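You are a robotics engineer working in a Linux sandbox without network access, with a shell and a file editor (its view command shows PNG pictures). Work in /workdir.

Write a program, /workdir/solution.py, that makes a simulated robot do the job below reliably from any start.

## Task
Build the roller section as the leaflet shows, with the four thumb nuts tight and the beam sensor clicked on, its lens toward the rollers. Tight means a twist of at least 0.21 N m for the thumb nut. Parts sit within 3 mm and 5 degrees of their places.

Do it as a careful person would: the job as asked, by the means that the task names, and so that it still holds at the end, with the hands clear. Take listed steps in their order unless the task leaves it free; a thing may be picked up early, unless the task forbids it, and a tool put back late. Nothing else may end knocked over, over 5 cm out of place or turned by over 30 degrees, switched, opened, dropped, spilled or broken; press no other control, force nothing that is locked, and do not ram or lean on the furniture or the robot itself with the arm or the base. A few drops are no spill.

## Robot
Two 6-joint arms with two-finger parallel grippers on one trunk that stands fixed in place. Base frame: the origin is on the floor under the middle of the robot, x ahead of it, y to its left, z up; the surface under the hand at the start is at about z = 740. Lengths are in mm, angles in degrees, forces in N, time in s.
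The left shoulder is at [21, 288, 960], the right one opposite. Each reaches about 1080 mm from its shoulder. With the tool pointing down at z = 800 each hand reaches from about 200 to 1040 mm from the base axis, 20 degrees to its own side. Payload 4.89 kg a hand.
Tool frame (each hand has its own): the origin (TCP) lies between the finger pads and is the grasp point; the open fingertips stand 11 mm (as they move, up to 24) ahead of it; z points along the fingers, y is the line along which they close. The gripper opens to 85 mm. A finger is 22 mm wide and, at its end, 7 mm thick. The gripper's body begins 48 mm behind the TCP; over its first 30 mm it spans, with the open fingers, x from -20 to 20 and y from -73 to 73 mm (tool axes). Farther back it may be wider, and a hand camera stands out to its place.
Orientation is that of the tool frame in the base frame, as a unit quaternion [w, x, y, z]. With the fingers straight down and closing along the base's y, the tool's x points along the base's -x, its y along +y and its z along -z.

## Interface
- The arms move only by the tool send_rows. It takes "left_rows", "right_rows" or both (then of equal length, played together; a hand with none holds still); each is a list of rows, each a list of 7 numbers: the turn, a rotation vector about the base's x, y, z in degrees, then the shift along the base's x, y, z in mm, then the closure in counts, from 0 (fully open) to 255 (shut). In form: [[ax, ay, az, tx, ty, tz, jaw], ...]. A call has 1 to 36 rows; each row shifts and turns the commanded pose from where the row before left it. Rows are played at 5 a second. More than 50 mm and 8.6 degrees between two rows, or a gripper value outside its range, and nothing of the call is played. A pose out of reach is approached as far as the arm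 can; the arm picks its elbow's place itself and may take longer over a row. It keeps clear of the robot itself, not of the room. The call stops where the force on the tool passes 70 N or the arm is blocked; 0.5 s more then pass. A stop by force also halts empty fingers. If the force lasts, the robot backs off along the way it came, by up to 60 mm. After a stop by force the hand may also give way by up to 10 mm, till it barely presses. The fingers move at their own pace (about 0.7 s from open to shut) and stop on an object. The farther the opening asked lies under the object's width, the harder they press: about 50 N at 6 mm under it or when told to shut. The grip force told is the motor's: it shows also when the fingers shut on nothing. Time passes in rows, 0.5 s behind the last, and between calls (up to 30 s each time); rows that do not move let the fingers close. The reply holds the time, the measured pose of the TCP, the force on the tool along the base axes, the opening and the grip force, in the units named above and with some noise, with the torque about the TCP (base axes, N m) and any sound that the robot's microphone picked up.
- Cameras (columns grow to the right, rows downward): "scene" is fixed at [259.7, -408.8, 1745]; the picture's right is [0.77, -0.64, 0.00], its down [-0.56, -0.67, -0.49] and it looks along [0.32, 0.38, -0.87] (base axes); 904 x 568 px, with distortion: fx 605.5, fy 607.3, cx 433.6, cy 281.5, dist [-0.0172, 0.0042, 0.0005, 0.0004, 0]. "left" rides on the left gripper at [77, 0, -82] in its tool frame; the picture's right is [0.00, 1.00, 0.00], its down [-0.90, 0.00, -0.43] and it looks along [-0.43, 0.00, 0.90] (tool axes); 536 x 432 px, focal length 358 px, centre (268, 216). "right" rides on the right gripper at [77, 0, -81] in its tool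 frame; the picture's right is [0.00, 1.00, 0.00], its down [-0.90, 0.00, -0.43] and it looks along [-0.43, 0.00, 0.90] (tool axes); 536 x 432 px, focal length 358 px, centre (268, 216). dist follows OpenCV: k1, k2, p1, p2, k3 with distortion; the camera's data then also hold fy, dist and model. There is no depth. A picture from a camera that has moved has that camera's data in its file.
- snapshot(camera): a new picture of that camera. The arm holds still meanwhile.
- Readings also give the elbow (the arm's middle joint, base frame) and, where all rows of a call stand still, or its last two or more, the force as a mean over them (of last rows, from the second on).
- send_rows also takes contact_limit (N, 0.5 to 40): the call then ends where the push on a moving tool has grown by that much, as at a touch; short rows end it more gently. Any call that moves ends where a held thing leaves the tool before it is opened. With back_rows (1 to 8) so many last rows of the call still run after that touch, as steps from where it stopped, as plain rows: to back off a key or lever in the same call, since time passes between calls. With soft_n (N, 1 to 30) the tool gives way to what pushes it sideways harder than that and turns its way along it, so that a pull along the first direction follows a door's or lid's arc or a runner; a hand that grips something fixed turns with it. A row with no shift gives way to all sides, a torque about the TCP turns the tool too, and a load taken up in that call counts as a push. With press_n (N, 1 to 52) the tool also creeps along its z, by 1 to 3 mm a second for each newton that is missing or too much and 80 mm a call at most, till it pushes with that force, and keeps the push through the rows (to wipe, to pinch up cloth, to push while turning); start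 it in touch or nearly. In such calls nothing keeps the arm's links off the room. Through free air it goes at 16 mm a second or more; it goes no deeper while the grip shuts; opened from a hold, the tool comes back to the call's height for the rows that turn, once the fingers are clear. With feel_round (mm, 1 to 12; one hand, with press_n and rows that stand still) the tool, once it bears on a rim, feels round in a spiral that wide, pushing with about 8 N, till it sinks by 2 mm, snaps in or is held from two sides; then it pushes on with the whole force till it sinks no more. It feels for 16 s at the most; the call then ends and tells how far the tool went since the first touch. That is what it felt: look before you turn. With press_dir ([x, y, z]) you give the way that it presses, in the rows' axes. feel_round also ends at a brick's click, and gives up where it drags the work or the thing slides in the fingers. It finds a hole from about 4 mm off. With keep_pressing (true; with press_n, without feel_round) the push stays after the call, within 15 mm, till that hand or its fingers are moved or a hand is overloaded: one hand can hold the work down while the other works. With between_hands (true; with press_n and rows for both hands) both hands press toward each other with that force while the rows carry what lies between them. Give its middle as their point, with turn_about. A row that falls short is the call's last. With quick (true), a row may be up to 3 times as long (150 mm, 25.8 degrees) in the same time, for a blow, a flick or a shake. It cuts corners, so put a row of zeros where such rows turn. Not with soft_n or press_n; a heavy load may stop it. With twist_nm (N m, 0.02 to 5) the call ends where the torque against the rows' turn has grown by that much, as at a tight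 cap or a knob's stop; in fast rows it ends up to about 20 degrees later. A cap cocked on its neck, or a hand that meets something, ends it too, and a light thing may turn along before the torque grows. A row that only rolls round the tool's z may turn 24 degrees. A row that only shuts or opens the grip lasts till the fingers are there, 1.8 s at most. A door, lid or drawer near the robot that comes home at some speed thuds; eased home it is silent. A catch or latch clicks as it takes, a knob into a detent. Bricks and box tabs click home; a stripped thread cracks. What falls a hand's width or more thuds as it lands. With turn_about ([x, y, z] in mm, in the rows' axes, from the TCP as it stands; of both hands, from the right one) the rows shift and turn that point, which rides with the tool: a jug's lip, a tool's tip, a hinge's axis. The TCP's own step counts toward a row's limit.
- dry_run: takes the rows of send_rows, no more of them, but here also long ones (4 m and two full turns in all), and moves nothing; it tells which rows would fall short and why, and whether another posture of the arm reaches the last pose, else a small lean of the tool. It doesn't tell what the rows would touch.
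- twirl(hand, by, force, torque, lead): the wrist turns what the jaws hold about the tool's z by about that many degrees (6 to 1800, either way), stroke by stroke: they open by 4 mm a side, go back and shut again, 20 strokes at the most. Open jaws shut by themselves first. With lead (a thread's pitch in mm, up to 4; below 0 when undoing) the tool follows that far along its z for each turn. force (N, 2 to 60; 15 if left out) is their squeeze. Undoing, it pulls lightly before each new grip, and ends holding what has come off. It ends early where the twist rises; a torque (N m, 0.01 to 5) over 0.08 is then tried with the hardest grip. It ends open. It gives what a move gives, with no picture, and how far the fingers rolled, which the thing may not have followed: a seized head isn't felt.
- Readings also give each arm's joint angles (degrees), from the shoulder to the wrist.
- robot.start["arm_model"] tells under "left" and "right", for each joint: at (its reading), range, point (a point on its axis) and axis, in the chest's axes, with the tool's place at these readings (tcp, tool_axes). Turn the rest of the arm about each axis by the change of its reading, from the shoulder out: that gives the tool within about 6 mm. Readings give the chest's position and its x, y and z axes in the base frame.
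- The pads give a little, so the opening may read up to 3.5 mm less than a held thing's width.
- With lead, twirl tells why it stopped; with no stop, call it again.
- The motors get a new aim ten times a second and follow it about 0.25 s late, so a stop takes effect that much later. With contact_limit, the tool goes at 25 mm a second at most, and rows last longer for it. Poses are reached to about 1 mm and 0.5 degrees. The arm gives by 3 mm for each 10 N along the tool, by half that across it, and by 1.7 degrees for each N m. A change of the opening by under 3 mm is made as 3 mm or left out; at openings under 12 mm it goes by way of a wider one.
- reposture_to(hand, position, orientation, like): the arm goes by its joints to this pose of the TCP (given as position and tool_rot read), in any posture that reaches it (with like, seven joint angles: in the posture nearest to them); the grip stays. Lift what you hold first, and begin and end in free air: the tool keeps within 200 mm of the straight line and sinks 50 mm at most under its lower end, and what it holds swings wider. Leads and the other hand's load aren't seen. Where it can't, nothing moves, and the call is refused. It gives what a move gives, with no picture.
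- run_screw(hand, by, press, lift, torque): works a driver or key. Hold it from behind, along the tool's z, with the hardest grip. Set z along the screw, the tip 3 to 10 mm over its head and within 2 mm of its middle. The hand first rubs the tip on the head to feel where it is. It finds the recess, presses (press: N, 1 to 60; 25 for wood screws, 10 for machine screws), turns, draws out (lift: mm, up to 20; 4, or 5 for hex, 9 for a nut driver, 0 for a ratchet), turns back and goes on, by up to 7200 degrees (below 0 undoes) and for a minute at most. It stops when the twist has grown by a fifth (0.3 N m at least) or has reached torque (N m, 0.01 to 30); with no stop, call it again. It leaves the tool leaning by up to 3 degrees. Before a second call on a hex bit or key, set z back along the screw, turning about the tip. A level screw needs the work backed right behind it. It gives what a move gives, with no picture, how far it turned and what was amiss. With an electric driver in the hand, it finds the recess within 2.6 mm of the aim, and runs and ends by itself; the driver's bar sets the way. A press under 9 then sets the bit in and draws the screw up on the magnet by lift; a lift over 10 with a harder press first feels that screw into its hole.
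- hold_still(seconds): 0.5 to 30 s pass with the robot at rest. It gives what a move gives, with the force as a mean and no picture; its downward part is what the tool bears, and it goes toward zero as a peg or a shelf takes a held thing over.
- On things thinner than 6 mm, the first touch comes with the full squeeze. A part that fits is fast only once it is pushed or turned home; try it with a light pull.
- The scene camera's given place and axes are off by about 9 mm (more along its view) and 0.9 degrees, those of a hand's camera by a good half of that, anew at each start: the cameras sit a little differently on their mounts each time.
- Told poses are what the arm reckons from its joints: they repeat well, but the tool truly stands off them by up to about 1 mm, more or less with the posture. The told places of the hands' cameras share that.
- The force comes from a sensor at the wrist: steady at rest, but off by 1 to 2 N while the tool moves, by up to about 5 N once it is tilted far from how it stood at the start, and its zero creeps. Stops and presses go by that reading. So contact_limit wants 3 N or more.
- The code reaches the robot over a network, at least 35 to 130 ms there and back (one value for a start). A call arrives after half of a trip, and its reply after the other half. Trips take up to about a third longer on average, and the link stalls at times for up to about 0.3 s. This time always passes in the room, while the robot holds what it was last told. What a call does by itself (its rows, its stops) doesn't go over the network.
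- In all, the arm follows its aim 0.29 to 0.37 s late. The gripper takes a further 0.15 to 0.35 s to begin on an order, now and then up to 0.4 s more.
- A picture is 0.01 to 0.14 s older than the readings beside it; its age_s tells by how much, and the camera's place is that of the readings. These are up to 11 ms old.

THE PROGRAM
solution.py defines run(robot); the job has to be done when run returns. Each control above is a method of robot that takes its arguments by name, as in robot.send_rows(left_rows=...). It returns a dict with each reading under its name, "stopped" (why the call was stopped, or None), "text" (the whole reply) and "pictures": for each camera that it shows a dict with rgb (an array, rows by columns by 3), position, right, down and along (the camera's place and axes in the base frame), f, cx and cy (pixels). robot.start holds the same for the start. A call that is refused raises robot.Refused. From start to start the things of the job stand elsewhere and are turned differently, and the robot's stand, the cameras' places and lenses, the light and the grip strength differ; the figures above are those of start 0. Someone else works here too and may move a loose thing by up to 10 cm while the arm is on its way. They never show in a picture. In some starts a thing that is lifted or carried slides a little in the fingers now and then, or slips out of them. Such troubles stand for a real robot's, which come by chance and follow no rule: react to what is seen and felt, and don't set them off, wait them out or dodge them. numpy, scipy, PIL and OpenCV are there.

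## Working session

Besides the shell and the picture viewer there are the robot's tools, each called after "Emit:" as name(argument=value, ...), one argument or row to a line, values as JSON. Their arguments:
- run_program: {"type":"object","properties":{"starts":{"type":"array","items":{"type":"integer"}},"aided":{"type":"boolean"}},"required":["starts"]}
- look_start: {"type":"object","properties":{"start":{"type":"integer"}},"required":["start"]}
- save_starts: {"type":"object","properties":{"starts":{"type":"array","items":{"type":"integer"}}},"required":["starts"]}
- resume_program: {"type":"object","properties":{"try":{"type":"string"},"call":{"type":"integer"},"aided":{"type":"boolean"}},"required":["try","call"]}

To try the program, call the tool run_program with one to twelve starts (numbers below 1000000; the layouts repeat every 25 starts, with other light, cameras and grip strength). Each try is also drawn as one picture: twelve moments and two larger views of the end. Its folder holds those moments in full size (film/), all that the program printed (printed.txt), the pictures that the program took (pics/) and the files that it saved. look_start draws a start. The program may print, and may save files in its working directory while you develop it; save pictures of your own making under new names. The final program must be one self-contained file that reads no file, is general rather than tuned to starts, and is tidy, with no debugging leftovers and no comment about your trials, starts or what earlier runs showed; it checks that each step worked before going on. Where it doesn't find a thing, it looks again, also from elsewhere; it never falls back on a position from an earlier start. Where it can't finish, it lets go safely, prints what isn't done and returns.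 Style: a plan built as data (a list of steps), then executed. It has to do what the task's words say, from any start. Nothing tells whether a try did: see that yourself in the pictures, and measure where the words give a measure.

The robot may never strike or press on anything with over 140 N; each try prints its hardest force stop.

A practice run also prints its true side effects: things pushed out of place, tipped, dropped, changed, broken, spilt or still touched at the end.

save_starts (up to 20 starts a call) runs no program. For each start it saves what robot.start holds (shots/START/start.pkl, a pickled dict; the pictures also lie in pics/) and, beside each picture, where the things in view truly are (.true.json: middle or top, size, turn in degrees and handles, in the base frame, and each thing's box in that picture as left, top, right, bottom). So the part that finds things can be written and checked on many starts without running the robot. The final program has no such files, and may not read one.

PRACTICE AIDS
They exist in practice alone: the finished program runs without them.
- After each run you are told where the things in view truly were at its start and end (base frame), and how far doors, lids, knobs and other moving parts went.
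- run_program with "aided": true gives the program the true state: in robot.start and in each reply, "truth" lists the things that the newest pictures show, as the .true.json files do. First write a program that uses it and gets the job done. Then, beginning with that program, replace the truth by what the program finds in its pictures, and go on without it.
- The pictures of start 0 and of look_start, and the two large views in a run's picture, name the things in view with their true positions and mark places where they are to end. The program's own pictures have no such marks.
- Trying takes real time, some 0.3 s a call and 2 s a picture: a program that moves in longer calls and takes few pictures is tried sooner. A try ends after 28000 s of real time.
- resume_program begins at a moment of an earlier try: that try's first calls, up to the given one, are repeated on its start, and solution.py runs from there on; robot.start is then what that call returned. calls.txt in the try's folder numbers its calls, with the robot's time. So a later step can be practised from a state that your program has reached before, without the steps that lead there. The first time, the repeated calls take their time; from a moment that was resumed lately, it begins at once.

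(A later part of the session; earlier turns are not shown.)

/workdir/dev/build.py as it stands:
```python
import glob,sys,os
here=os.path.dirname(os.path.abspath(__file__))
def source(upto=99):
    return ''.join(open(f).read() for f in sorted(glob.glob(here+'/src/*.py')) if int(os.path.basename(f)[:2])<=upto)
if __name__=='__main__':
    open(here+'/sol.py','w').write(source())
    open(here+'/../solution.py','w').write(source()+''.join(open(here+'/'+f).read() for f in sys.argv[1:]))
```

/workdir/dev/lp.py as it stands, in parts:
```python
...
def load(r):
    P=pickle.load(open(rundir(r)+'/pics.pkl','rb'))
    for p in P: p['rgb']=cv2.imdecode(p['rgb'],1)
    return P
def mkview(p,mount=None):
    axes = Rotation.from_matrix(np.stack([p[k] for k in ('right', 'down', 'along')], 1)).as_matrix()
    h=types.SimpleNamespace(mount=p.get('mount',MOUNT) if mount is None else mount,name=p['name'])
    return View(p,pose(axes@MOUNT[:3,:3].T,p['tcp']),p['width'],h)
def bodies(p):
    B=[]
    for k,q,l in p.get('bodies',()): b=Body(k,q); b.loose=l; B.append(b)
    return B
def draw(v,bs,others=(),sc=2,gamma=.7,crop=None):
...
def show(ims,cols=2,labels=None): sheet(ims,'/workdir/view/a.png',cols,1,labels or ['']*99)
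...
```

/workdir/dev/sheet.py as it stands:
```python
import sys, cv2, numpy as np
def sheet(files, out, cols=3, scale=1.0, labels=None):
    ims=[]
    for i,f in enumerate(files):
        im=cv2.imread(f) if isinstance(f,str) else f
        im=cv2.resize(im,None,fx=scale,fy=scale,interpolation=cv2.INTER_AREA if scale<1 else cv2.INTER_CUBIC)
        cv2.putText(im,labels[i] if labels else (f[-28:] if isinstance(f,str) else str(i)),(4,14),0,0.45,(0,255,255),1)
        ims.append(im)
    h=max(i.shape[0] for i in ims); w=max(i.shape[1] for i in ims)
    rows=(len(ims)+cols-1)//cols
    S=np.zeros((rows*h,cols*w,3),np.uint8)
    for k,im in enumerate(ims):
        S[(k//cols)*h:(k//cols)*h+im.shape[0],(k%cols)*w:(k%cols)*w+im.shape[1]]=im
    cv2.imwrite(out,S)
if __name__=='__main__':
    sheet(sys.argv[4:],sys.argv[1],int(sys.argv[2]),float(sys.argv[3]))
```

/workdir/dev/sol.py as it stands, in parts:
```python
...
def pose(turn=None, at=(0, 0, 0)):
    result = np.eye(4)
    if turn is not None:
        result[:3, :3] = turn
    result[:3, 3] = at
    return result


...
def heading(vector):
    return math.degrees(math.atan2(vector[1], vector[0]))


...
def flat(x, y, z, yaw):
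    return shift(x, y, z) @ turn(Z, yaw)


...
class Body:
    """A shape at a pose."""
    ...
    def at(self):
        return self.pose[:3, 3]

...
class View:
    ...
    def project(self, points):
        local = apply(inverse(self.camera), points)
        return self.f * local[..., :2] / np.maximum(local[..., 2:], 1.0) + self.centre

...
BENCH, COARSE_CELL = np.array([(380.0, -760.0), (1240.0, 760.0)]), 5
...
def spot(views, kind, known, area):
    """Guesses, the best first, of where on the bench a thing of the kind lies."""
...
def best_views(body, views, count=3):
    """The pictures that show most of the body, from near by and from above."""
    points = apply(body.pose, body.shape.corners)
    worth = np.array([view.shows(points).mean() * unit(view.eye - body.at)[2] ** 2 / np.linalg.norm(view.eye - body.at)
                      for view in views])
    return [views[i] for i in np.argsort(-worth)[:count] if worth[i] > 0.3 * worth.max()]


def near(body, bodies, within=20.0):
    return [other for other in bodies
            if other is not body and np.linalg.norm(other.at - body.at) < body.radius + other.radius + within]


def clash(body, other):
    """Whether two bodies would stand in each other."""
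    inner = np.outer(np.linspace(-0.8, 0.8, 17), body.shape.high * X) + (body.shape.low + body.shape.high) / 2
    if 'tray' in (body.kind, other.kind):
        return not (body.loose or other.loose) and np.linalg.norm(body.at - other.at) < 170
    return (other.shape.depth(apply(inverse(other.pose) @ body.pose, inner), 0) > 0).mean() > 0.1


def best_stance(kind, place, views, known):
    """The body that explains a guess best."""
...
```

Emit:
run_program(
  starts=[1,2,3,4],
  aided=true,
)

```text
start 1: the program ran to its end; ended at 1118 s after 558 calls; force stops 0; side effects: none; picture: runs/024_start1/film.png
truly, at the start (base frame, mm): roller frame middle [712.0, -35.0, 787.0], turned -87.0 degrees; lane roller middle [709.0, 311.0, 764.0], turned -93.0 degrees; lane roller middle [765.0, 307.0, 764.0], turned -93.0 degrees; lane roller middle [895.0, 340.0, 752.0], turned 101.0 degrees; lane roller middle [653.0, 314.0, 764.0], turned -93.0 degrees; lane roller middle [697.0, -345.0, 764.0], turned -90.0 degrees; brake roller middle [753.0, -345.0, 764.0], turned -90.0 degrees; lane roller middle [910.0, -332.0, 752.0], turned -55.0 degrees; lane roller middle [632.0, -501.0, 752.0], turned -27.0 degrees; keeper bar middle [572.0, 184.0, 744.0], turned -89.0 degrees; guide rail middle [527.0, 135.0, 754.0], turned -92.0 degrees; keeper bar middle [570.0, -159.0, 744.0], turned -92.0 degrees; guide rail middle [486.0, -136.0, 754.0], turned -91.0 degrees; end stop middle [929.0, -58.0, 768.0], turned -178.0 degrees; thumb nut middle [563.0, 414.0, 748.0], turned 84.0 degrees; thumb nut middle [496.0, 350.0, 748.0], turned -125.0 degrees
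truly, at the end (base frame, mm): roller frame middle [712.0, -35.0, 787.0], turned -87.0 degrees; lane roller middle [706.0, 70.0, 776.0], turned -177.0 degrees; lane roller middle [705.0, 112.0, 776.0], turned -177.0 degrees; lane roller middle [719.0, -182.0, 776.0], turned -177.0 degrees; lane roller middle [709.0, 28.0, 776.0], turned -177.0 degrees; lane roller middle [711.0, -14.0, 776.0], turned 3.0 degrees; brake roller middle [714.0, -98.0, 776.0], turned 2.0 degrees; lane roller middle [712.0, -55.0, 776.0], turned 3.0 degrees; lane roller middle [717.0, -140.0, 776.0], turned 3.0 degrees; keeper bar middle [627.0, -39.0, 790.0], turned -87.0 degrees; guide rail middle [628.0, -39.0, 808.0], turned -87.0 degrees; keeper bar middle [796.0, -31.0, 790.0], turned -87.0 degrees; guide rail middle [796.0, -32.0, 808.0], turned -87.0 degrees; end stop middle [721.0, -209.0, 784.0], turned 93.0 degrees; thumb nut middle [790.0, 95.0, 830.0], turned 50.0 degrees; thumb nut middle [802.0, -157.0, 830.0], turned -3.0 degrees
The roller section is built.

start 2: the program ran to its end; ended at 1024 s after 587 calls; force stops 0; side effects: none; picture: runs/024_start2/film.png
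truly, at the start (base frame, mm): roller frame middle [765.0, 85.0, 787.0], turned -90.0 degrees; lane roller middle [917.0, 432.0, 752.0], turned 100.0 degrees; lane roller middle [711.0, 531.0, 752.0], turned 170.0 degrees; lane roller middle [855.0, 395.0, 764.0], turned -88.0 degrees; lane roller middle [639.0, 104.0, 759.0], turned -87.0 degrees; lane roller middle [811.0, -224.0, 764.0], turned -94.0 degrees; brake roller middle [867.0, -228.0, 764.0], turned -94.0 degrees; lane roller middle [1011.0, -230.0, 752.0], turned -116.0 degrees; lane roller middle [755.0, -220.0, 764.0], turned -94.0 degrees; keeper bar middle [628.0, 282.0, 744.0], turned -89.0 degrees; guide rail middle [560.0, 270.0, 754.0], turned 100.0 degrees; keeper bar middle [623.0, -175.0, 744.0], turned -91.0 degrees; guide rail middle [535.0, -67.0, 754.0], turned 81.0 degrees; end stop middle [976.0, 77.0, 768.0], turned 175.0 degrees; thumb nut middle [557.0, 558.0, 748.0], turned 17.0 degrees; thumb nut middle [574.0, 471.0, 748.0], turned -63.0 degrees
truly, at the end (base frame, mm): roller frame middle [765.0, 85.0, 787.0], turned -90.0 degrees; lane roller middle [767.0, 232.0, 776.0], turned -1.0 degrees; lane roller middle [766.0, 148.0, 776.0], turned 0.0 degrees; lane roller middle [766.0, 190.0, 776.0], turned 179.0 degrees; lane roller middle [639.0, 104.0, 759.0], turned -87.0 degrees; lane roller middle [765.0, 106.0, 776.0], turned 179.0 degrees; brake roller middle [867.0, -228.0, 764.0], turned -94.0 degrees; lane roller middle [765.0, 64.0, 776.0], turned 180.0 degrees; lane roller middle [765.0, -20.0, 776.0], turned 179.0 degrees; keeper bar middle [628.0, 282.0, 744.0], turned -89.0 degrees; guide rail middle [560.0, 270.0, 754.0], turned 100.0 degrees; keeper bar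 middle [623.0, -175.0, 744.0], turned -91.0 degrees; guide rail middle [535.0, -67.0, 754.0], turned 81.0 degrees; end stop middle [976.0, 77.0, 768.0], turned 175.0 degrees; thumb nut middle [557.0, 558.0, 748.0], turned 17.0 degrees; thumb nut middle [574.0, 471.0, 748.0], turned -63.0 degrees
lane roller in slot 7: no loose lane roller is to be seen
lane roller in slot 7: no loose lane roller is to be seen
lane roller in slot 7: no loose lane roller is to be seen
lane roller in slot 8: no loose lane roller is to be seen
lane roller in slot 8: no loose lane roller is to be seen
lane roller in slot 8: no loose lane roller is to be seen
lane roller in slot 8: no loose lane roller is to be seen
lane roller in slot 8: no loose lane roller is to be seen
Not done: lane roller in slot 8, brake roller in slot 6, end stop within reach, beam sensor within reach, far keeper bar, near keeper bar, far guide rail, near guide rail, far left thumb nut, far left thumb nut tight, far right thumb nut, far right thumb nut tight, near left thumb nut, near left thumb nut tight, near right thumb nut, near right thumb nut tight, end stop, beam sensor

start 3: the program ran to its end; ended at 1220 s after 606 calls; force stops 0; side effects: none; picture: runs/024_start3/film.png
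truly, at the start (base frame, mm): roller frame middle [763.0, 58.0, 787.0], turned -88.0 degrees; lane roller middle [740.0, 368.0, 764.0], turned -83.0 degrees; lane roller middle [795.0, 375.0, 764.0], turned -83.0 degrees; lane roller middle [960.0, 385.0, 752.0], turned 67.0 degrees; lane roller middle [755.0, 539.0, 752.0], turned -20.0 degrees; lane roller middle [753.0, -321.0, 757.0], turned -11.0 degrees; brake roller middle [977.0, -145.0, 752.0], turned 80.0 degrees; lane roller middle [895.0, -278.0, 764.0], turned -88.0 degrees; lane roller middle [547.0, -141.0, 752.0], turned -90.0 degrees; keeper bar middle [616.0, 298.0, 744.0], turned -93.0 degrees; guide rail middle [570.0, 255.0, 754.0], turned -90.0 degrees; keeper bar middle [631.0, -105.0, 744.0], turned -90.0 degrees; guide rail middle [527.0, -15.0, 754.0], turned -91.0 degrees; end stop middle [931.0, 117.0, 768.0], turned -173.0 degrees; thumb nut middle [525.0, 403.0, 748.0], turned 117.0 degrees; thumb nut middle [604.0, 563.0, 748.0], turned -165.0 degrees
truly, at the end (base frame, mm): roller frame middle [763.0, 58.0, 787.0], turned -88.0 degrees; lane roller middle [759.0, 164.0, 776.0], turned 2.0 degrees; lane roller middle [758.0, 205.0, 776.0], turned 2.0 degrees; lane roller middle [763.0, 80.0, 776.0], turned 2.0 degrees; lane roller middle [760.0, 122.0, 776.0], turned 2.0 degrees; lane roller middle [763.0, 38.0, 776.0], turned 2.0 degrees; brake roller middle [765.0, -5.0, 776.0], turned 2.0 degrees; lane roller middle [767.0, -47.0, 776.0], turned 2.0 degrees; lane roller middle [768.0, -88.0, 776.0], turned -178.0 degrees; keeper bar middle [847.0, 61.0, 790.0], turned -88.0 degrees; guide rail middle [847.0, 62.0, 808.0], turned -88.0 degrees; keeper bar middle [678.0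, 56.0, 790.0], turned -88.0 degrees; guide rail middle [678.0, 55.0, 808.0], turned -88.0 degrees; end stop middle [768.0, -116.0, 784.0], turned -88.0 degrees; thumb nut middle [843.0, 187.0, 830.0], turned 91.0 degrees; thumb nut middle [674.0, 181.0, 830.0], turned 136.0 degrees
lane roller in slot 7: the right hand was stopped on its way: stopped in row 17 (right hand): the held thing left the tool; the commanded pose is now the measured one
brake roller in slot 6: no grasp brings a brake roller to its place
The roller section is built.

start 4: the program ran to its end; ended at 1136 s after 572 calls; force stops 0; side effects: none; picture: runs/024_start4/film.png
truly, at the start (base frame, mm): roller frame middle [749.0, -91.0, 787.0], turned -97.0 degrees; lane roller middle [690.0, 227.0, 764.0], turned -88.0 degrees; lane roller middle [594.0, 367.0, 752.0], turned -178.0 degrees; lane roller middle [898.0, 243.0, 752.0], turned -55.0 degrees; lane roller middle [634.0, 226.0, 764.0], turned -88.0 degrees; lane roller middle [693.0, -420.0, 764.0], turned -89.0 degrees; brake roller middle [749.0, -419.0, 764.0], turned -89.0 degrees; lane roller middle [875.0, -414.0, 755.0], turned 168.0 degrees; lane roller middle [548.0, -282.0, 760.0], turned 94.0 degrees; keeper bar middle [561.0, 80.0, 744.0], turned -88.0 degrees; guide rail middle [483.0, 117.0, 754.0], turned -89.0 degrees; keeper bar middle [556.0, -297.0, 744.0], turned -84.0 degrees; guide rail middle [478.0, -260.0, 754.0], turned 97.0 degrees; end stop middle [934.0, -261.0, 768.0], turned 165.0 degrees; thumb nut middle [633.0, 418.0, 748.0], turned 89.0 degrees; thumb nut middle [535.0, 284.0, 748.0], turned -82.0 degrees
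truly, at the end (base frame, mm): roller frame middle [749.0, -91.0, 787.0], turned -97.0 degrees; lane roller middle [766.0, 55.0, 776.0], turned -6.0 degrees; lane roller middle [732.0, -236.0, 776.0], turned 173.0 degrees; lane roller middle [761.0, 14.0, 776.0], turned -7.0 degrees; lane roller middle [738.0, -196.0, 776.0], turned 173.0 degrees; lane roller middle [747.0, -111.0, 776.0], turned -7.0 degrees; brake roller middle [741.0, -154.0, 776.0], turned -6.0 degrees; lane roller middle [752.0, -70.0, 776.0], turned 173.0 degrees; keeper bar middle [665.0, -81.0, 790.0], turned -97.0 degrees; guide rail middle [665.0, -81.0, 808.0], turned -97.0 degrees; keeper bar middle [833.0, -100.0, 790.0], turned 83.0 degrees; guide rail middle [832.0, -101.0, 808.0], turned -97.0 degrees; end stop middle [728.0, -264.0, 784.0], turned 83.0 degrees; thumb nut middle [847.0, 25.0, 830.0], turned -98.0 degrees; thumb nut middle [650.0, -206.0, 830.0], turned -140.0 degrees; beam sensor middle [853.0, 75.0, 806.0], turned -97.0 degrees
far right thumb nut: the right hand was stopped on its way: stopped in row 6 (right hand): the held thing left the tool; the commanded pose is now the measured one
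The roller section is built.
```

```bash
cd /workdir/dev; for s in 1 2 3 4; do echo "== $s"; ./lg 024_start$s | grep -E '^!|MISS|END|FOUND|STAGE|Error'; done
```

```text
== 1
FOUND #36 16 short [] frame [711.54 -34.65 740.  ] -87.24 low []
 MISS
MOVE #508 t1004 beam sensor [855.   4. 751.] -> [530. 205. 751.] STAGE left 1/90 roll-0 cost29 pk0.9 o42 pl0.0 o37
MOVE #523 t1045 beam sensor [530. 205. 751.] -> [525. 295. 760.] STAGE left 1/45 roll0 cost15 pk0.9 o42 pl0.9 o37
END real 1538 cpu 43 Thu Dec 31 00:05:28 2026
== 2
FOUND #36 16 short ['lane roller'] frame [765.17  85.18 740.  ] -90.41 low [('keepe', np.float64(0.42)), ('lane ', np.float64(0.4))]
FOUND #74 34 short ['lane roller'] frame [765.17  85.18 740.  ] -90.41 low []
FOUND #172 10 short ['lane roller'] frame [765.18  85.1  739.85] -90.41 low []
FOUND #210 28 short ['lane roller'] frame [765.18  85.1  739.85] -90.41 low []
FOUND #232 10 short ['lane roller'] frame [765.08  85.12 739.86] -90.37 low []
FOUND #270 28 short ['lane roller'] frame [765.08  85.12 739.86] -90.37 low []
FOUND #292 10 short ['lane roller'] frame [765.17  85.12 739.76] -90.36 low []
FOUND #330 28 short ['lane roller'] frame [765.17  85.12 739.76] -90.36 low []
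FOUND #368 10 short ['lane roller'] frame [765.28  85.24 739.68] -90.37 low []
FOUND #406 28 short ['lane roller'] frame [765.28  85.24 739.68] -90.37 low []
FOUND #428 10 short ['lane roller'] frame [765.09  85.07 739.77] -90.39 low []
FOUND #466 28 short ['lane roller'] frame [765.09  85.07 739.77] -90.39 low []
FOUND #488 10 short ['lane roller'] frame [765.1   85.03 739.82] -90.38 low []
FOUND #526 28 short ['lane roller'] frame [765.1   85.03 739.82] -90.38 low []
FOUND #548 10 short ['lane roller'] frame [765.21  85.18 739.8 ] -90.37 low []
FOUND #586 28 short ['lane roller'] frame [765.21  85.18 739.8 ] -90.37 low []
END real 1117 cpu 195 Thu Dec 31 00:05:27 2026
== 3
FOUND #36 16 short [] frame [762.33  58.27 740.  ] -88.0 low []
! carry the right hand was stopped on its way: stopped in row 17 (right hand): the held thing left the tool; the commanded pose is now the measured one
FOUND #136 10 short [] frame [762.21  58.25 739.77] -87.98 low []
FOUND #188 10 short [] frame [762.3   58.3  739.59] -88.01 low []
 MISS
MOVE #554 t1100 beam sensor [998. 185. 751.] -> [580. 280. 751.] STAGE left 1/114 roll-0 cost30 pk1.0 o42 pl0.3 o37
MOVE #569 t1140 beam sensor [580. 280. 751.] -> [575. 370. 760.] STAGE left 1/45 roll-0 cost16 pk0.9 o42 pl0.9 o37
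END real 1749 cpu 89 Thu Dec 31 00:05:24 2026
== 4
FOUND #36 16 short [] frame [748.29 -90.53 740.  ] -96.47 low []
! carry the right hand was stopped on its way: stopped in row 6 (right hand): the held thing left the tool; the commanded pose is now the measured one
FOUND #308 10 short [] frame [748.35 -90.45 739.86] -96.48 low []
MOVE #519 t1012 beam sensor [937.  -1. 751.] -> [530. 205. 751.] STAGE right 1/90 roll0 cost36 pk2.4 o56 pl2.1 o51
MOVE #535 t1057 beam sensor [530. 205. 751.] -> [525. 305. 760.] STAGE left 1/45 roll0 cost16 pk1.0 o42 pl1.1 o37
END real 1671 cpu 50 Thu Dec 31 00:05:27 2026
```

```bash
cd /workdir/dev; for s in 3 4; do grep -B8 -A0 '^! carry the right' ../runs/024_start$s/log.txt | grep -E 'MOVE|held thing|#' | tail -3| cut -c1-170; ./lg 024_start$s | grep -B9 '^! carry the right' | grep MOVE;  ./lg 024_start$s | grep -A4 '^! carry the right' | grep MOVE; done; for s in 1 3 4; do echo "== $s"; ./lg 024_start$s | grep -E 'inhand' | awk '{gsub(/[][]/," "); if (($2)^2>1.5 || ($4)^2>2 || ($6)^2>1.5 || $8<1.1) print}'; ./lg 024_start$s | grep -E -B3 -A6 'MISS' | cut -c1-80;  ./lg 024_start$s | grep -E ' turn' | tr '\n' ' '; echo; ./lg 024_start$s | grep -E ' lies' | awk '{printf "%s ",$4}'; echo; ./lg 024_start$s | grep -E ' sight' | awk '{printf "%s ",$NF}'; echo;  ./lg 024_start$s | grep -E '^ frame' | awk '{printf "%.2f ",$NF}'; echo; grep -o "press_n': [0-9]*\|heard.*" ../runs/024_start$s/log.txt | tr '\n' ' '; done
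```

```text
  #111 r 3 [ 0.  0.  0.  0.  0. 25.]  -> [893.3, -258.3, 806.9] t 227.3 F [0.0, 0.3, -0.6] T [-0.03, -0.01, 0.01] w 24.5
  #112 r 21 [   0.2    0.1   90.1 -147.2  210.9   17.7]  -> [746.7, -47.8, 867.7] t 231.6 F [-0.1, 0.4, 0.8] T [-0.08, -0.03, 0.0] w 0.0 stopped in row 17 (right hand): t
! carry the right hand was stopped on its way: stopped in row 17 (right hand): the held thing left the tool; the commanded pose is now the measured one
MOVE #105 t215 lane roller [ 894. -279.  765.] -> [766. -47. 776.] seat right 20/0 roll-0 cost2 pk0.4 o41 pl0.3 o36
MOVE #136 t268 lane roller [ 759. -131.  762.] -> [766. -47. 776.] seat right 20/0 roll-0 cost1 pk0.2 o41 pl0.3 o36
  #283 r 3 [ 0.  0.  0.  0.  0. 25.]  -> [682.1, -556.9, 792.2] t 559.4 F [0.3, -0.6, -0.6] T [0.1, 0.05, 0.02] w 26.1
  #284 r 16 [  0.2  -0.2  -4.3 135.9 331.4  92.7]  -> [703.1, -505.7, 876.3] t 561.3 F [-0.2, -0.4, 0.3] T [0.06, -0.05, 0.01] w 0.0 stopped in row 6 (right hand): the he
! carry the right hand was stopped on its way: stopped in row 6 (right hand): the held thing left the tool; the commanded pose is now the measured one
MOVE #276 t544 thumb nut [ 682. -556.  748.] -> [ 818. -226.  830.] seat right 0/0 roll0 cost1 pk0.1 o42 pl0.0 o37
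MOVE #308 t596 thumb nut [ 681. -557.  748.] -> [ 818. -225.  830.] seat right 0/0 roll0 cost1 pk0.1 o42 pl0.0 o37
== 1
 inhand   0.02  0.13  0.08  0.    3.06 -0.01  1.47
 inhand  -0.73  0.15  0.43 -0.    4.26  0.06  1.42
 inhand   0.16  0.11  0.26 -0.07 -1.63  0.22  1.80
 inhand  -0.58  0.07  3.22 -0.01 -2.41 -0.    0.94
 inhand   0.04  0.07 -3.86  0.01  1.16  0.13  1.67
 inhand   1.28 -0.1   0.77  0.08  1.95  0.03  1.54
 settle 0.74 in 4
 lower 0.6 [0.7  0.03]
 lower 17.0 [ 1.2  -0.36]
 MISS
 inhand [ 0.16  0.11  0.26 -0.07 -1.63  0.22] 1.80
 frame [ 0.35 -0.02 -0.03  0.    0.   -0.02] 0.848873496055603
 settle 0.32 in 2
 lower -0.2 [ 0.1  -0.05]
 lower -1.1 [5.8 0.4]
 lies 1 True 1.00
 turn [21.81  1.  ] 6  turn [30.23  1.  ] 7  turn [162.38   1.  ] 7  turn [24.67  1.  ] 5 
0.86 0.83 0.79 0.78 0.70 0.88 0.78 0.97 0.97 1.00 1.00 1.00 0.90 0.90 0.88 0.88 0.89 0.85 0.89 0.87 0.89 0.94 
0.58 0.57 0.54 0.62 0.52 0.57 0.48 0.62 0.85 0.85 0.83 0.83 0.75 0.78 0.80 0.74 0.72 0.81 0.77 0.79 
0.87 0.81 0.84 0.92 0.91 0.91 0.85 0.83 0.81 0.94 0.86 0.85 0.81 0.79 0.82 0.75 0.59 0.55 0.90 
press_n': 20 press_n': 32 heard: snap == 3
 inhand  -1.65  0.04  0.65  0.03  0.   -0.01  1.56
 settle 0.89 in 3
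 lower 0.1 [0.6 0. ]
 lower 36.2 [2.3  0.05]
 MISS
 inhand [-0.31 -0.14  0.82  0.02  0.05 -0.24] 1.74
 frame [-0.32  0.03  0.17 -0.01 -0.    0.02] 0.7652018070220947
 settle 0.70 in 2
 lower 0.5 [0.6  0.01]
 lower 0.2 [ 6.3  -0.14]
 lies 1 True 0.98
 turn [25.66  1.  ] 7  turn [25.46  1.  ] 6  turn [24.73  1.  ] 4  turn [27.44  1.  ] 7 
0.87 0.80 0.88 0.79 0.57 0.70 0.84 0.99 0.98 0.92 1.00 1.00 0.87 0.90 0.89 0.84 0.84 0.88 0.83 0.81 0.91 0.95 
0.57 0.55 0.49 0.48 0.39 0.51 0.45 0.54 0.65 0.79 0.77 0.84 0.84 0.79 0.78 0.80 0.78 0.61 0.80 0.77 0.84 
0.85 0.78 0.81 0.83 0.73 0.81 0.58 0.36 0.78 0.77 0.58 0.70 0.77 0.67 0.68 0.70 0.52 0.53 0.91 
press_n': 6 press_n': 20 press_n': 32 heard: snap == 4
 inhand  -0.26  0.    0.24  0.    4.18  0.12  1.24
 inhand  -1.02  0.01  1.88  0.    0.17  0.07  1.40
 inhand  -0.29 -0.03  0.5  -0.    3.53  0.1   1.53
 inhand  -0.98 -0.01  4.26 -0.   -0.58  0.19  1.50
 inhand   0.22  0.03 -2.52 -0.02  1.17  0.09  1.61
 turn [25.93  1.  ] 6  turn [26.09  1.  ] 6  turn [18.28  1.  ] 6  turn [22.47  1.  ] 6 
0.80 0.67 0.70 0.55 0.75 0.80 0.74 0.92 0.89 0.99 1.00 1.00 0.87 0.90 0.90 0.88 0.82 0.90 0.87 0.89 0.89 0.90 
0.51 0.49 0.48 0.62 0.56 0.52 0.59 0.49 0.80 0.84 0.84 0.84 0.77 0.81 0.80 0.73 0.80 0.65 0.89 0.74 0.85 
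0.82 0.80 0.70 0.70 0.76 0.67 0.62 0.58 0.76 0.70 0.72 0.66 0.67 0.72 0.75 0.56 0.57 1.00 
press_n': 20 press_n': 32 press_n': 44 heard: snap 
```

```bash
cd /workdir/dev; cat > t1.py <<'EOF'
from lp import *
P=load('024_start2'); ims=[]
V=[mkview(p,P[[i for i,q in enumerate(P) if q['name']==p['name'] and i>20][0]]['mount']) for p in P[:34]]
b=Body('lane roller',flat(639,104,759,-87))
for v in best_views(b,V,4):
    q=v.project(b.at); ims.append(draw(v,[b],[],1.6,crop=(*q,140)))
show(ims,4)
EOF
python3 t1.py
```

```text
(no output)
```

View /workdir/view/a.png

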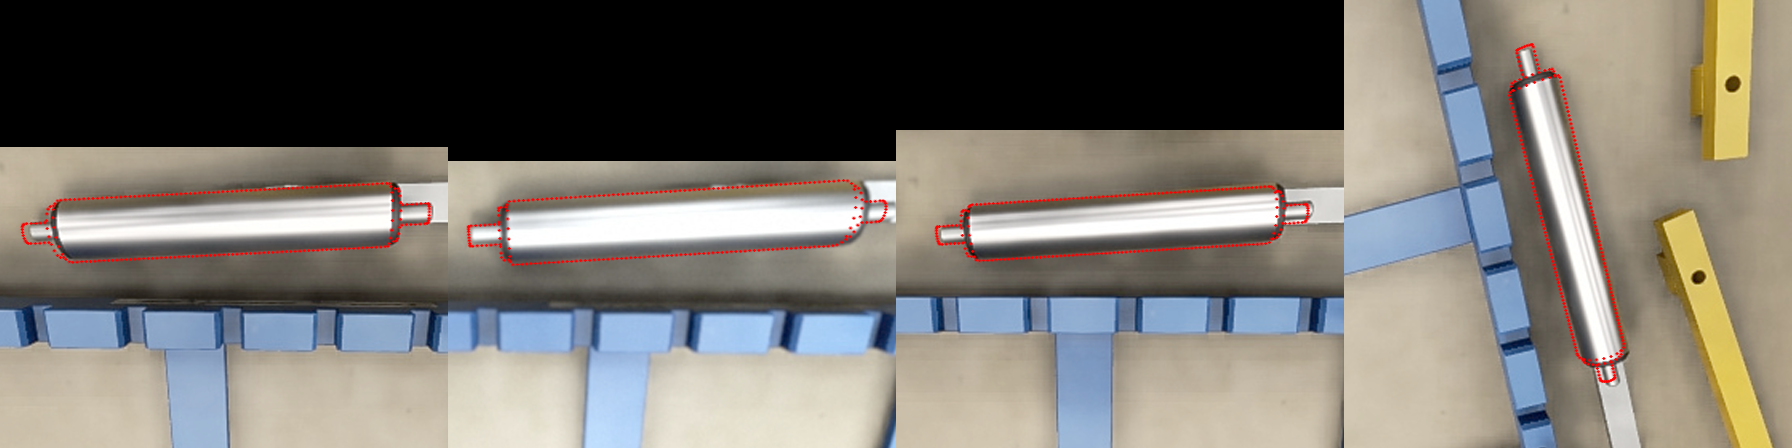

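```bash
cd /workdir/dev; cat > t1.py <<'EOF'
from lp import *
P=load('024_start2'); ims=[]
M={n:[q for i,q in enumerate(P) if q['name']==n and i>20][0]['mount'] for n in ('left','right')}
V=[mkview(p,M[p['name']]) for p in P[:34]]
B=bodies(P[34]); known=[b for b in B if b.kind not in('lane roller','tray')]
print([(b.kind[:4],b.at.round(),round(heading(b.pose[:3,0]))) for b in B if b.kind in('keeper bar','lane roller')])
for VV in (V[:16],V):
  for i,place in enumerate(itertools.islice(spot(VV,'lane roller',known,BENCH),23)):
    b=best_stance('lane roller',place,VV,known)
    if b.trust>.25 or np.hypot(*(place[:2,3]-(639,104)))<60 or np.hypot(*(place[:2,3]-(855,395)))<30: print(i,place[:2,3],round(heading(place[:3,0])),b.at,round(b.trust,2),[o.kind for o in near(b,known) if clash(b,o)])
  print()
for d in (0,3,6,10):
    b=best_stance('lane roller',flat(639,104+d,740,93),V,known); print(b.at,b.pose[2,0],b.trust)
EOF
python3 t1.py
```

```text
[('keep', array([ 622., -175.,  744.]), 89), ('keep', array([628., 281., 744.]), 91), ('lane', array([917., 432., 752.]), 100), ('lane', array([711., 531., 752.]), 170), ('lane', array([855., 395., 764.]), 92), ('lane', array([ 810., -224.,  765.]), 86), ('lane', array([1011., -231.,  753.]), 64)]
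0 [710. 530.] 171 [710.7  530.89 752.5 ] 0.62 []
1 [907.5 430. ] 101 [916.5  432.06 752.57] 0.63 []
2 [ 752.5 -220. ] 93 [ 754.74 -220.51  763.83] 0.51 []
3 [857.5 395. ] 89 [854.34 395.09 764.17] 0.58 []
5 [ 815. -245.] 85 [ 809.89 -241.5   763.81] 0.27 []
6 [1000. -230.] 66 [1011.14 -231.57  752.78] 0.4 []
9 [ 852.5 -227.5] 89 [ 861.57 -225.99  762.29] 0.29 ['brake roller']
19 [840. -25.] 89 [846.48 -19.71 764.02] 0.31 ['frame']

0 [710. 530.] 171 [711.07 530.98 752.35] 0.61 []
1 [910. 430.] 101 [916.75 431.96 752.29] 0.62 []
2 [857.5 395. ] 93 [854.56 394.89 763.85] 0.61 []
3 [ 807.5 -225. ] 93 [ 810.48 -224.25  764.58] 0.6 []
4 [ 752.5 -220. ] 93 [ 750.13 -219.81  764.04] 0.31 []
5 [1000.  -227.5] 70 [1011.02 -230.9   752.52] 0.47 []

[638.4  104.2  759.35] 0.08480849006960706 0.5661875061830255
[638.41 104.21 759.45] 0.0865558570424565 0.5694854525545209
[638.42 104.21 759.48] 0.08634446980340173 0.5692603219623306
[638.4  104.24 759.39] 0.08395315165892436 0.5658628260607013
```

```bash
cd /workdir/dev; ls; wc -l src/*.py; ls ../runs | tail -20; nproc; free -g
```

```text
build.py
c1.py
c2.py
c3.py
c4.py
d1.py
d10.py
d11.py
d12.py
d13.py
d2.py
d3.py
d4.py
d5.py
d6.py
d7.py
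d8.py
d9.py
dbg.py
dd.sh
ds.py
ed.py
found.pkl
geo.py
kin.py
lg
lg.sh
lint.py
lp.py
m1.py
m2.py
m3.py
m4.py
m5.py
mounts.pkl
p1.py
p2.py
p3.py
p4.py
pp.sh
r1.py
rect.py
resume.py
s2.py
sheet.py
showpics.py
sol.py
src
t1.py
tops.pkl
x1.py
x10.py
x11.py
x12.py
x13.py
x14.py
x2.py
x3.py
x4.py
x5.py
x6.py
x7.py
x8.py
x9.py
xb2.py
xbase.py
   77 src/10_head.py
  144 src/20_shapes.py
   72 src/25_parts.py
  220 src/30_view.py
  258 src/35_find.py
  179 src/40_hand.py
  280 src/50_plan.py
  144 src/60_cell.py
  268 src/70_work.py
  134 src/80_job.py
 1776 total
017_start13
017_start14
017_start15
017_start16
017_start17
017_start18
017_start19
018_start0
019_start0
020_start0
021_start0
022_start0
023_start1
023_start2
023_start3
023_start4
024_start1
024_start2
024_start3
024_start4
2
               total        used        free      shared  buff/cache   available
Mem:               3           0           3           0           0           3
Swap:              0           0           0
```

```bash
cd /workdir/dev; cat src/10_head.py src/20_shapes.py src/25_parts.py
```

```text
"""Builds the roller section of the leaflet with two arms and their hand cameras.

Lengths are in mm, angles in degrees, forces in N. A pose is a 4 x 4 matrix.
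"""
import itertools
import math
from collections import namedtuple
from functools import cached_property, lru_cache

import cv2
import numpy as np
from scipy.spatial import cKDTree
from scipy.spatial.transform import Rotation

X, Y, Z = np.eye(3)


# ------------------------------------------------------------------------------------ poses

def pose(turn=None, at=(0, 0, 0)):
    result = np.eye(4)
    if turn is not None:
        result[:3, :3] = turn
    result[:3, 3] = at
    return result


def shift(x=0.0, y=0.0, z=0.0):
    return pose(at=(x, y, z))


def turn(axis, degrees=1.0):
    return pose(Rotation.from_rotvec(np.asarray(axis, float) * degrees, degrees=True).as_matrix())


def inverse(p):
    return pose(p[:3, :3].T, -p[:3, :3].T @ p[:3, 3])


def apply(p, points):
    return np.asarray(points, float) @ p[:3, :3].T + p[:3, 3]


def moved(p, by):
    """The pose p shifted along the base axes."""
    return pose(p[:3, :3], p[:3, 3] + by)


def turn_vector(matrix):
    return Rotation.from_matrix(matrix[:3, :3]).as_rotvec(degrees=True)


def nudged(p, step):
    """The pose p shifted and turned along its own axes by six small amounts."""
    return p @ pose(turn(step[3:])[:3, :3], step[:3])


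def offset(start, end):
    """The six amounts by which start has to be nudged to become end."""
    between = inverse(start) @ end
    return np.r_[between[:3, 3], turn_vector(between)]


def heading(vector):
    return math.degrees(math.atan2(vector[1], vector[0]))


def unit(vector):
    return vector / (np.linalg.norm(vector, axis=-1, keepdims=True) + 1e-12)


def flat(x, y, z, yaw):
    return shift(x, y, z) @ turn(Z, yaw)


def ramp(values, low, high):
    return np.clip((values - low) / (high - low), 0, 1)


# ------------------------------------------------------------------------------------ shapes

class Solid:
    """A convex prism: a counter-clockwise polygon in the plane across an axis, drawn along it."""

    def __init__(self, polygon, axis, low, high, round_=False, edged=True):
        a, b, along = np.roll(np.eye(3), -(axis + 1), 0)
        polygon = np.asarray(polygon, float)
        ring = polygon[:, :1] * a + polygon[:, 1:] * b
        sides = unit(np.cross(np.roll(ring, -1, 0) - ring, along))
        self.planes = np.vstack([np.c_[sides, -(sides * ring).sum(1)], np.r_[-along, low], np.r_[along, -high]])
        self.corners = np.vstack([ring + low * along, ring + high * along])
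        self.barrel = (ring.mean(0), along, np.linalg.norm(ring[0] - ring.mean(0)), low, high) if round_ else None
        self.edges = []
        for i, (p, q) in enumerate(zip(ring, np.roll(ring, -1, 0)) if edged else ()):
            self.edges += [(p + h * along, q + h * along, sides[i], s * along) for h, s in ((low, -1), (high, 1))]
            if not round_:
                self.edges.append((p + low * along, p + high * along, sides[i], sides[i - 1]))


def box(x, y, z, edged=True):
    return Solid([(x[0], y[0]), (x[1], y[0]), (x[1], y[1]), (x[0], y[1])], 2, *z, edged=edged)


def circle(middle, radius, count=20):
    angles = np.arange(count) * 2 * math.pi / count
    return np.asarray(middle, float) + radius * np.c_[np.cos(angles), np.sin(angles)]


def cylinder(middle, radius, axis, low, high):
    return Solid(circle(middle, radius), axis, low, high, round_=True)


def mark(polygon, axis, level, facing):
    """The edges of a hole or a patch on a face."""
    a, b, along = np.roll(np.eye(3), -(axis + 1), 0)
    ring = np.asarray(polygon, float) @ np.array([a, b]) + level * along
    return [(p, q, facing * along, facing * along) for p, q in zip(ring, np.roll(ring, -1, 0))]


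class Shape:
    """A union of solids, with points along its edges and points at which it shines."""

    def __init__(self, solids, marks=(), spacing=3.0, shiny=()):
        self.solids, self.spacing, self.shiny = solids, spacing, np.reshape(shiny, (-1, 3))
        self.corners = np.vstack([s.corners for s in solids])
        self.low, self.high = self.corners.min(0), self.corners.max(0)
        self.long = self.high[0] > 40
        self.spheres = [(s.corners.mean(0), np.linalg.norm(s.corners - s.corners.mean(0), axis=1).max())
                        for s in solids]
        rows = [self.dotted(*edge) for s in solids for edge in s.edges]
        dots = np.vstack(rows) if rows else np.zeros((0, 12))
        across = unit(dots[:, 6:9] - dots[:, 9:12])
        rise = unit(dots[:, 6:9] + dots[:, 9:12])
        buried = np.any([self.depth(dots[:, :3] + 0.3 * way) > -0.02 for way in (across, -across, rise)], 0)
        self.dots = np.vstack([dots[~buried]] + [self.dotted(*edge) for edge in marks])

    def dotted(self, p, q, face, other_face):
        count = max(1, int(np.linalg.norm(q - p) / self.spacing))
        points = p + ((np.arange(count) + 0.5) / count)[:, None] * (q - p)
        return np.c_[points, np.tile(np.r_[unit(q - p), face, other_face], (count, 1))]

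    def depth(self, points, within=np.inf):
        """How deep the points lie in the shape; outside, about minus their distance."""
        best = np.full(len(points), -min(within, 1e3))
        for solid, (middle, radius) in zip(self.solids, self.spheres):
            near = np.flatnonzero(((points - middle) ** 2).sum(1) < (radius + within) ** 2)
            if len(near):
                inside = -(points[near] @ solid.planes[:, :3].T + solid.planes[:, 3]).max(1)
                best[near] = np.maximum(best[near], inside)
        return best

    def hides(self, eye, points, shrink=0.25):
        """Which of the points cannot be seen from the eye."""
        hidden = np.zeros(len(points), bool)
        rays = points - eye
        ways = unit(rays)
        for solid, (middle, radius) in zip(self.solids, self.spheres):
            to_middle = middle - eye
            near = np.flatnonzero(to_middle @ to_middle - (ways @ to_middle) ** 2 < (radius + abs(shrink)) ** 2)
            if len(near):
                slope = rays[near] @ solid.planes[:, :3].T + 1e-9
                meet = -(solid.planes[:, :3] @ eye + solid.planes[:, 3] + shrink) / slope
                enter = np.where(slope < 0, meet, 0).max(1)
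                leave = np.where(slope > 0, meet, 1).min(1)
                hidden[near] |= enter < leave
        return hidden

    def outline(self, eye):
        """Visible edge points, their directions and, for those on a silhouette, the way out of it."""
        rows = [self.dots]
        for solid in self.solids:
            if solid.barrel and solid.edges:
                middle, along, radius, low, high = solid.barrel
                toward = eye - middle - along * ((eye - middle) @ along)
                share = radius / max(np.linalg.norm(toward), radius * 1.01)
                for side in (-1, 1):
                    out = share * unit(toward) + side * math.sqrt(1 - share ** 2) * np.cross(along, unit(toward))
                    foot = middle + radius * out
                    rows.append(self.dotted(foot + low * along, foot + high * along,
                                            out + unit(toward), out - unit(toward)))
        dots = np.vstack(rows)
        facing = np.stack([((eye - dots[:, :3]) * dots[:, k:k + 3]).sum(1) > 0 for k in (6, 9)])
        dots, rim = dots[facing.any(0)], (facing.sum(0) == 1)[facing.any(0)]
        seen = ~self.hides(eye, dots[:, :3])
        return dots[seen, :3], dots[seen, 3:6], ((dots[:, 6:9] + dots[:, 9:12]) * rim[:, None])[seen]


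class Body:
    """A shape at a pose."""

    def __init__(self, kind, at, shape=None):
        self.kind, self.pose, self.shape = kind, at, shape or SHAPES[kind]
        self.loose, self.trust = kind not in ('frame', 'tray', 'leaflet'), 1.0

    @property
    def at(self):
        return self.pose[:3, 3]

    @property
    def radius(self):
        """How far the body extends from its origin, as seen from above."""
        return np.linalg.norm(self.shape.corners @ self.pose[:2, :3].T, axis=1).max()

    def hides(self, eye, points, shrink=0.25):
        back = inverse(self.pose)
        return self.shape.hides(apply(back, eye), apply(back, points), shrink)

    def draw_top(self, heights, corner, cell=1.0):
        """Raises a map of heights, whose first cell lies at corner, to the body's top."""
        back = inverse(self.pose)
        for solid in self.shape.solids:
            spots = (apply(self.pose, solid.corners)[:, :2] - corner) / cell
            i, j = np.maximum(np.ceil(spots.min(0)), 0).astype(int)
            k, m = np.minimum(np.floor(spots.max(0)) + 1, heights.shape).astype(int)
            if i < k and j < m:
                x, y = corner[0] + cell * np.arange(i, k)[:, None], corner[1] + cell * np.arange(j, m)
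                top, bottom = np.inf, -np.inf
                for a, b, c, d in solid.planes @ back:
                    level = -(a * x + b * y + d) / (c if abs(c) > 1e-6 else 1e-6)
                    top, bottom = (top, np.maximum(bottom, level)) if c < -1e-6 else (np.minimum(top, level), bottom)
                np.maximum(heights[i:k, j:m], np.where(top > bottom, top, -np.inf), out=heights[i:k, j:m])


# ------------------------------------------------------------------------------------ the parts
# The frame's x runs from the sensor's end to the end stop, its y toward the sensor's side, and
# its origin lies on the table. Every other part has its origin in its middle and x along itself.

TABLE = 740.0
SLOTS = [-147.0 + 42 * i for i in range(8)]
SIDE_Y, SIDE_TOP, SLOT_FLOOR = 84.5, 46.0, 32.0
STUD_X, STUD_TOP = 126.0, 97.4
STOP_X, STOP_FLOOR = 174.0, 16.0
PEG_X, PEG_TOP = -177.0, 58.0
LENS = [(0, 13, 6), (0, 13, 9), (-3, 13, 7), (3, 13, 7)]


def frame_shape():
    solids = []
    gaps = [(x - 4.3, x + 4.3) for x in SLOTS] + [(STOP_X - 3.45, STOP_X + 3.45)]
    ends = [-190] + [x for gap in gaps for x in gap] + [190]
    for y in (-SIDE_Y, SIDE_Y):
        across = (y - 8, y + 8)
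        solids.append(box((-190, 190), across, (4, STOP_FLOOR)))
        solids.append(box((-190, gaps[-1][0]), across, (STOP_FLOOR, SLOT_FLOOR)))
        for a, b in zip(ends[::2], ends[1::2]):
            cut_a, cut_b = (2 if abs(x) < 190 else 0.01 for x in (a, b))
            tooth = [(STOP_FLOOR, a), (SIDE_TOP - cut_a, a), (SIDE_TOP, a + cut_a),
                     (SIDE_TOP, b - cut_b), (SIDE_TOP - cut_b, b), (STOP_FLOOR, b)]
            solids.append(Solid(tooth, 1, *across))
        solids += [cylinder((x, y), radius, 2, *z) for x in (-STUD_X, STUD_X)
                   for radius, z in ((3, (SIDE_TOP, STUD_TOP - 1.5)), (2.1, (STUD_TOP - 1.5, STUD_TOP)))]
    solids += [box((x - 15, x + 15), (8 - SIDE_Y, SIDE_Y - 8), (4, 12)) for x in (-160, 0, 160)]
    solids.append(box((PEG_X - 4, PEG_X + 4), (SIDE_Y - 4, SIDE_Y + 4), (SIDE_TOP, PEG_TOP)))
    return Shape(solids, spacing=4.0)


def roller_shape():
    steps = ((12.5, 71.3), (10.4, 75), (4, 88.5))
    return Shape([cylinder((0, 0), radius, 0, -half, half) for radius, half in steps], spacing=2.0,
                 shiny=[(side * x, 0, 0) for x in (80, 82, 84, 86) for side in (-1, 1)])


def holes(level):
    return [edge for x in (-STUD_X, STUD_X) for edge in mark(circle((x, 0), 3.8), 2, level, 1)]


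def nut_shape():
    corners = circle((0, 0), 1, 16) * np.tile([12.4, 14.0], 8)[:, None]
    lobes = [Solid(corners[(i + np.array([0, 1, 2, 8, 9, 10])) % 16], 2, -3.3, 7) for i in (0, 2, 4, 6)]
    hub = Solid(circle((0, 0), 7, 8), 2, -8, -3.3, edged=False)
    brass = mark(circle((0, 0), 5.15), 2, 8, 1) + mark(circle((0, 0), 2.9), 2, 8, 1)
    return Shape(lobes + [hub], brass, spacing=1.5, shiny=[(x, y, 8) for x, y in circle((0, 0), 4, 8)])


def sensor_shape():
    socket = mark([(-4.3, -4.3), (4.3, -4.3), (4.3, 4.3), (-4.3, 4.3)], 2, -19.5, -1)
    return Shape([box((-10.5, 10.5), (-12.5, 12.5), (-19.5, 19.5))], socket, spacing=1.5)


ROLLER_CAPS = Shape([box(x, (-9, 9), (0, 1)) for x in ((-76, -71.5), (71.5, 76))])
SHAPES = {
    'frame': frame_shape(),
    'lane roller': roller_shape(),
    'brake roller': roller_shape(),
    'keeper bar': Shape([box((-160, 160), (-8, 8), (-4, 4))], holes(4)),
    'guide rail': Shape([box((-160, 160), (-8, 8), (0, 14))]
                        + [box((x - 12, x + 12), (-8, 8), (-14, 0)) for x in (-STUD_X, STUD_X)], holes(14)),
    'thumb nut': nut_shape(),
    'end stop': Shape([box((-74, 74), (-9, 9), (-27.5, 27.5)), box((-91, 91), (-3, 3), (-27.5, 16))]),
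    'beam sensor': sensor_shape(),
    'tray': Shape([box((-90, 90), (-100, 100), (0, 4.5))] + [box(x, (-100, 100), (4.5, 28)) for x in ((-90, -78), (78, 90))]),
    'leaflet': Shape([Solid([(0, 0), (187, 0), (146, 258)], 0, -210, 210)], spacing=8.0),
}
```

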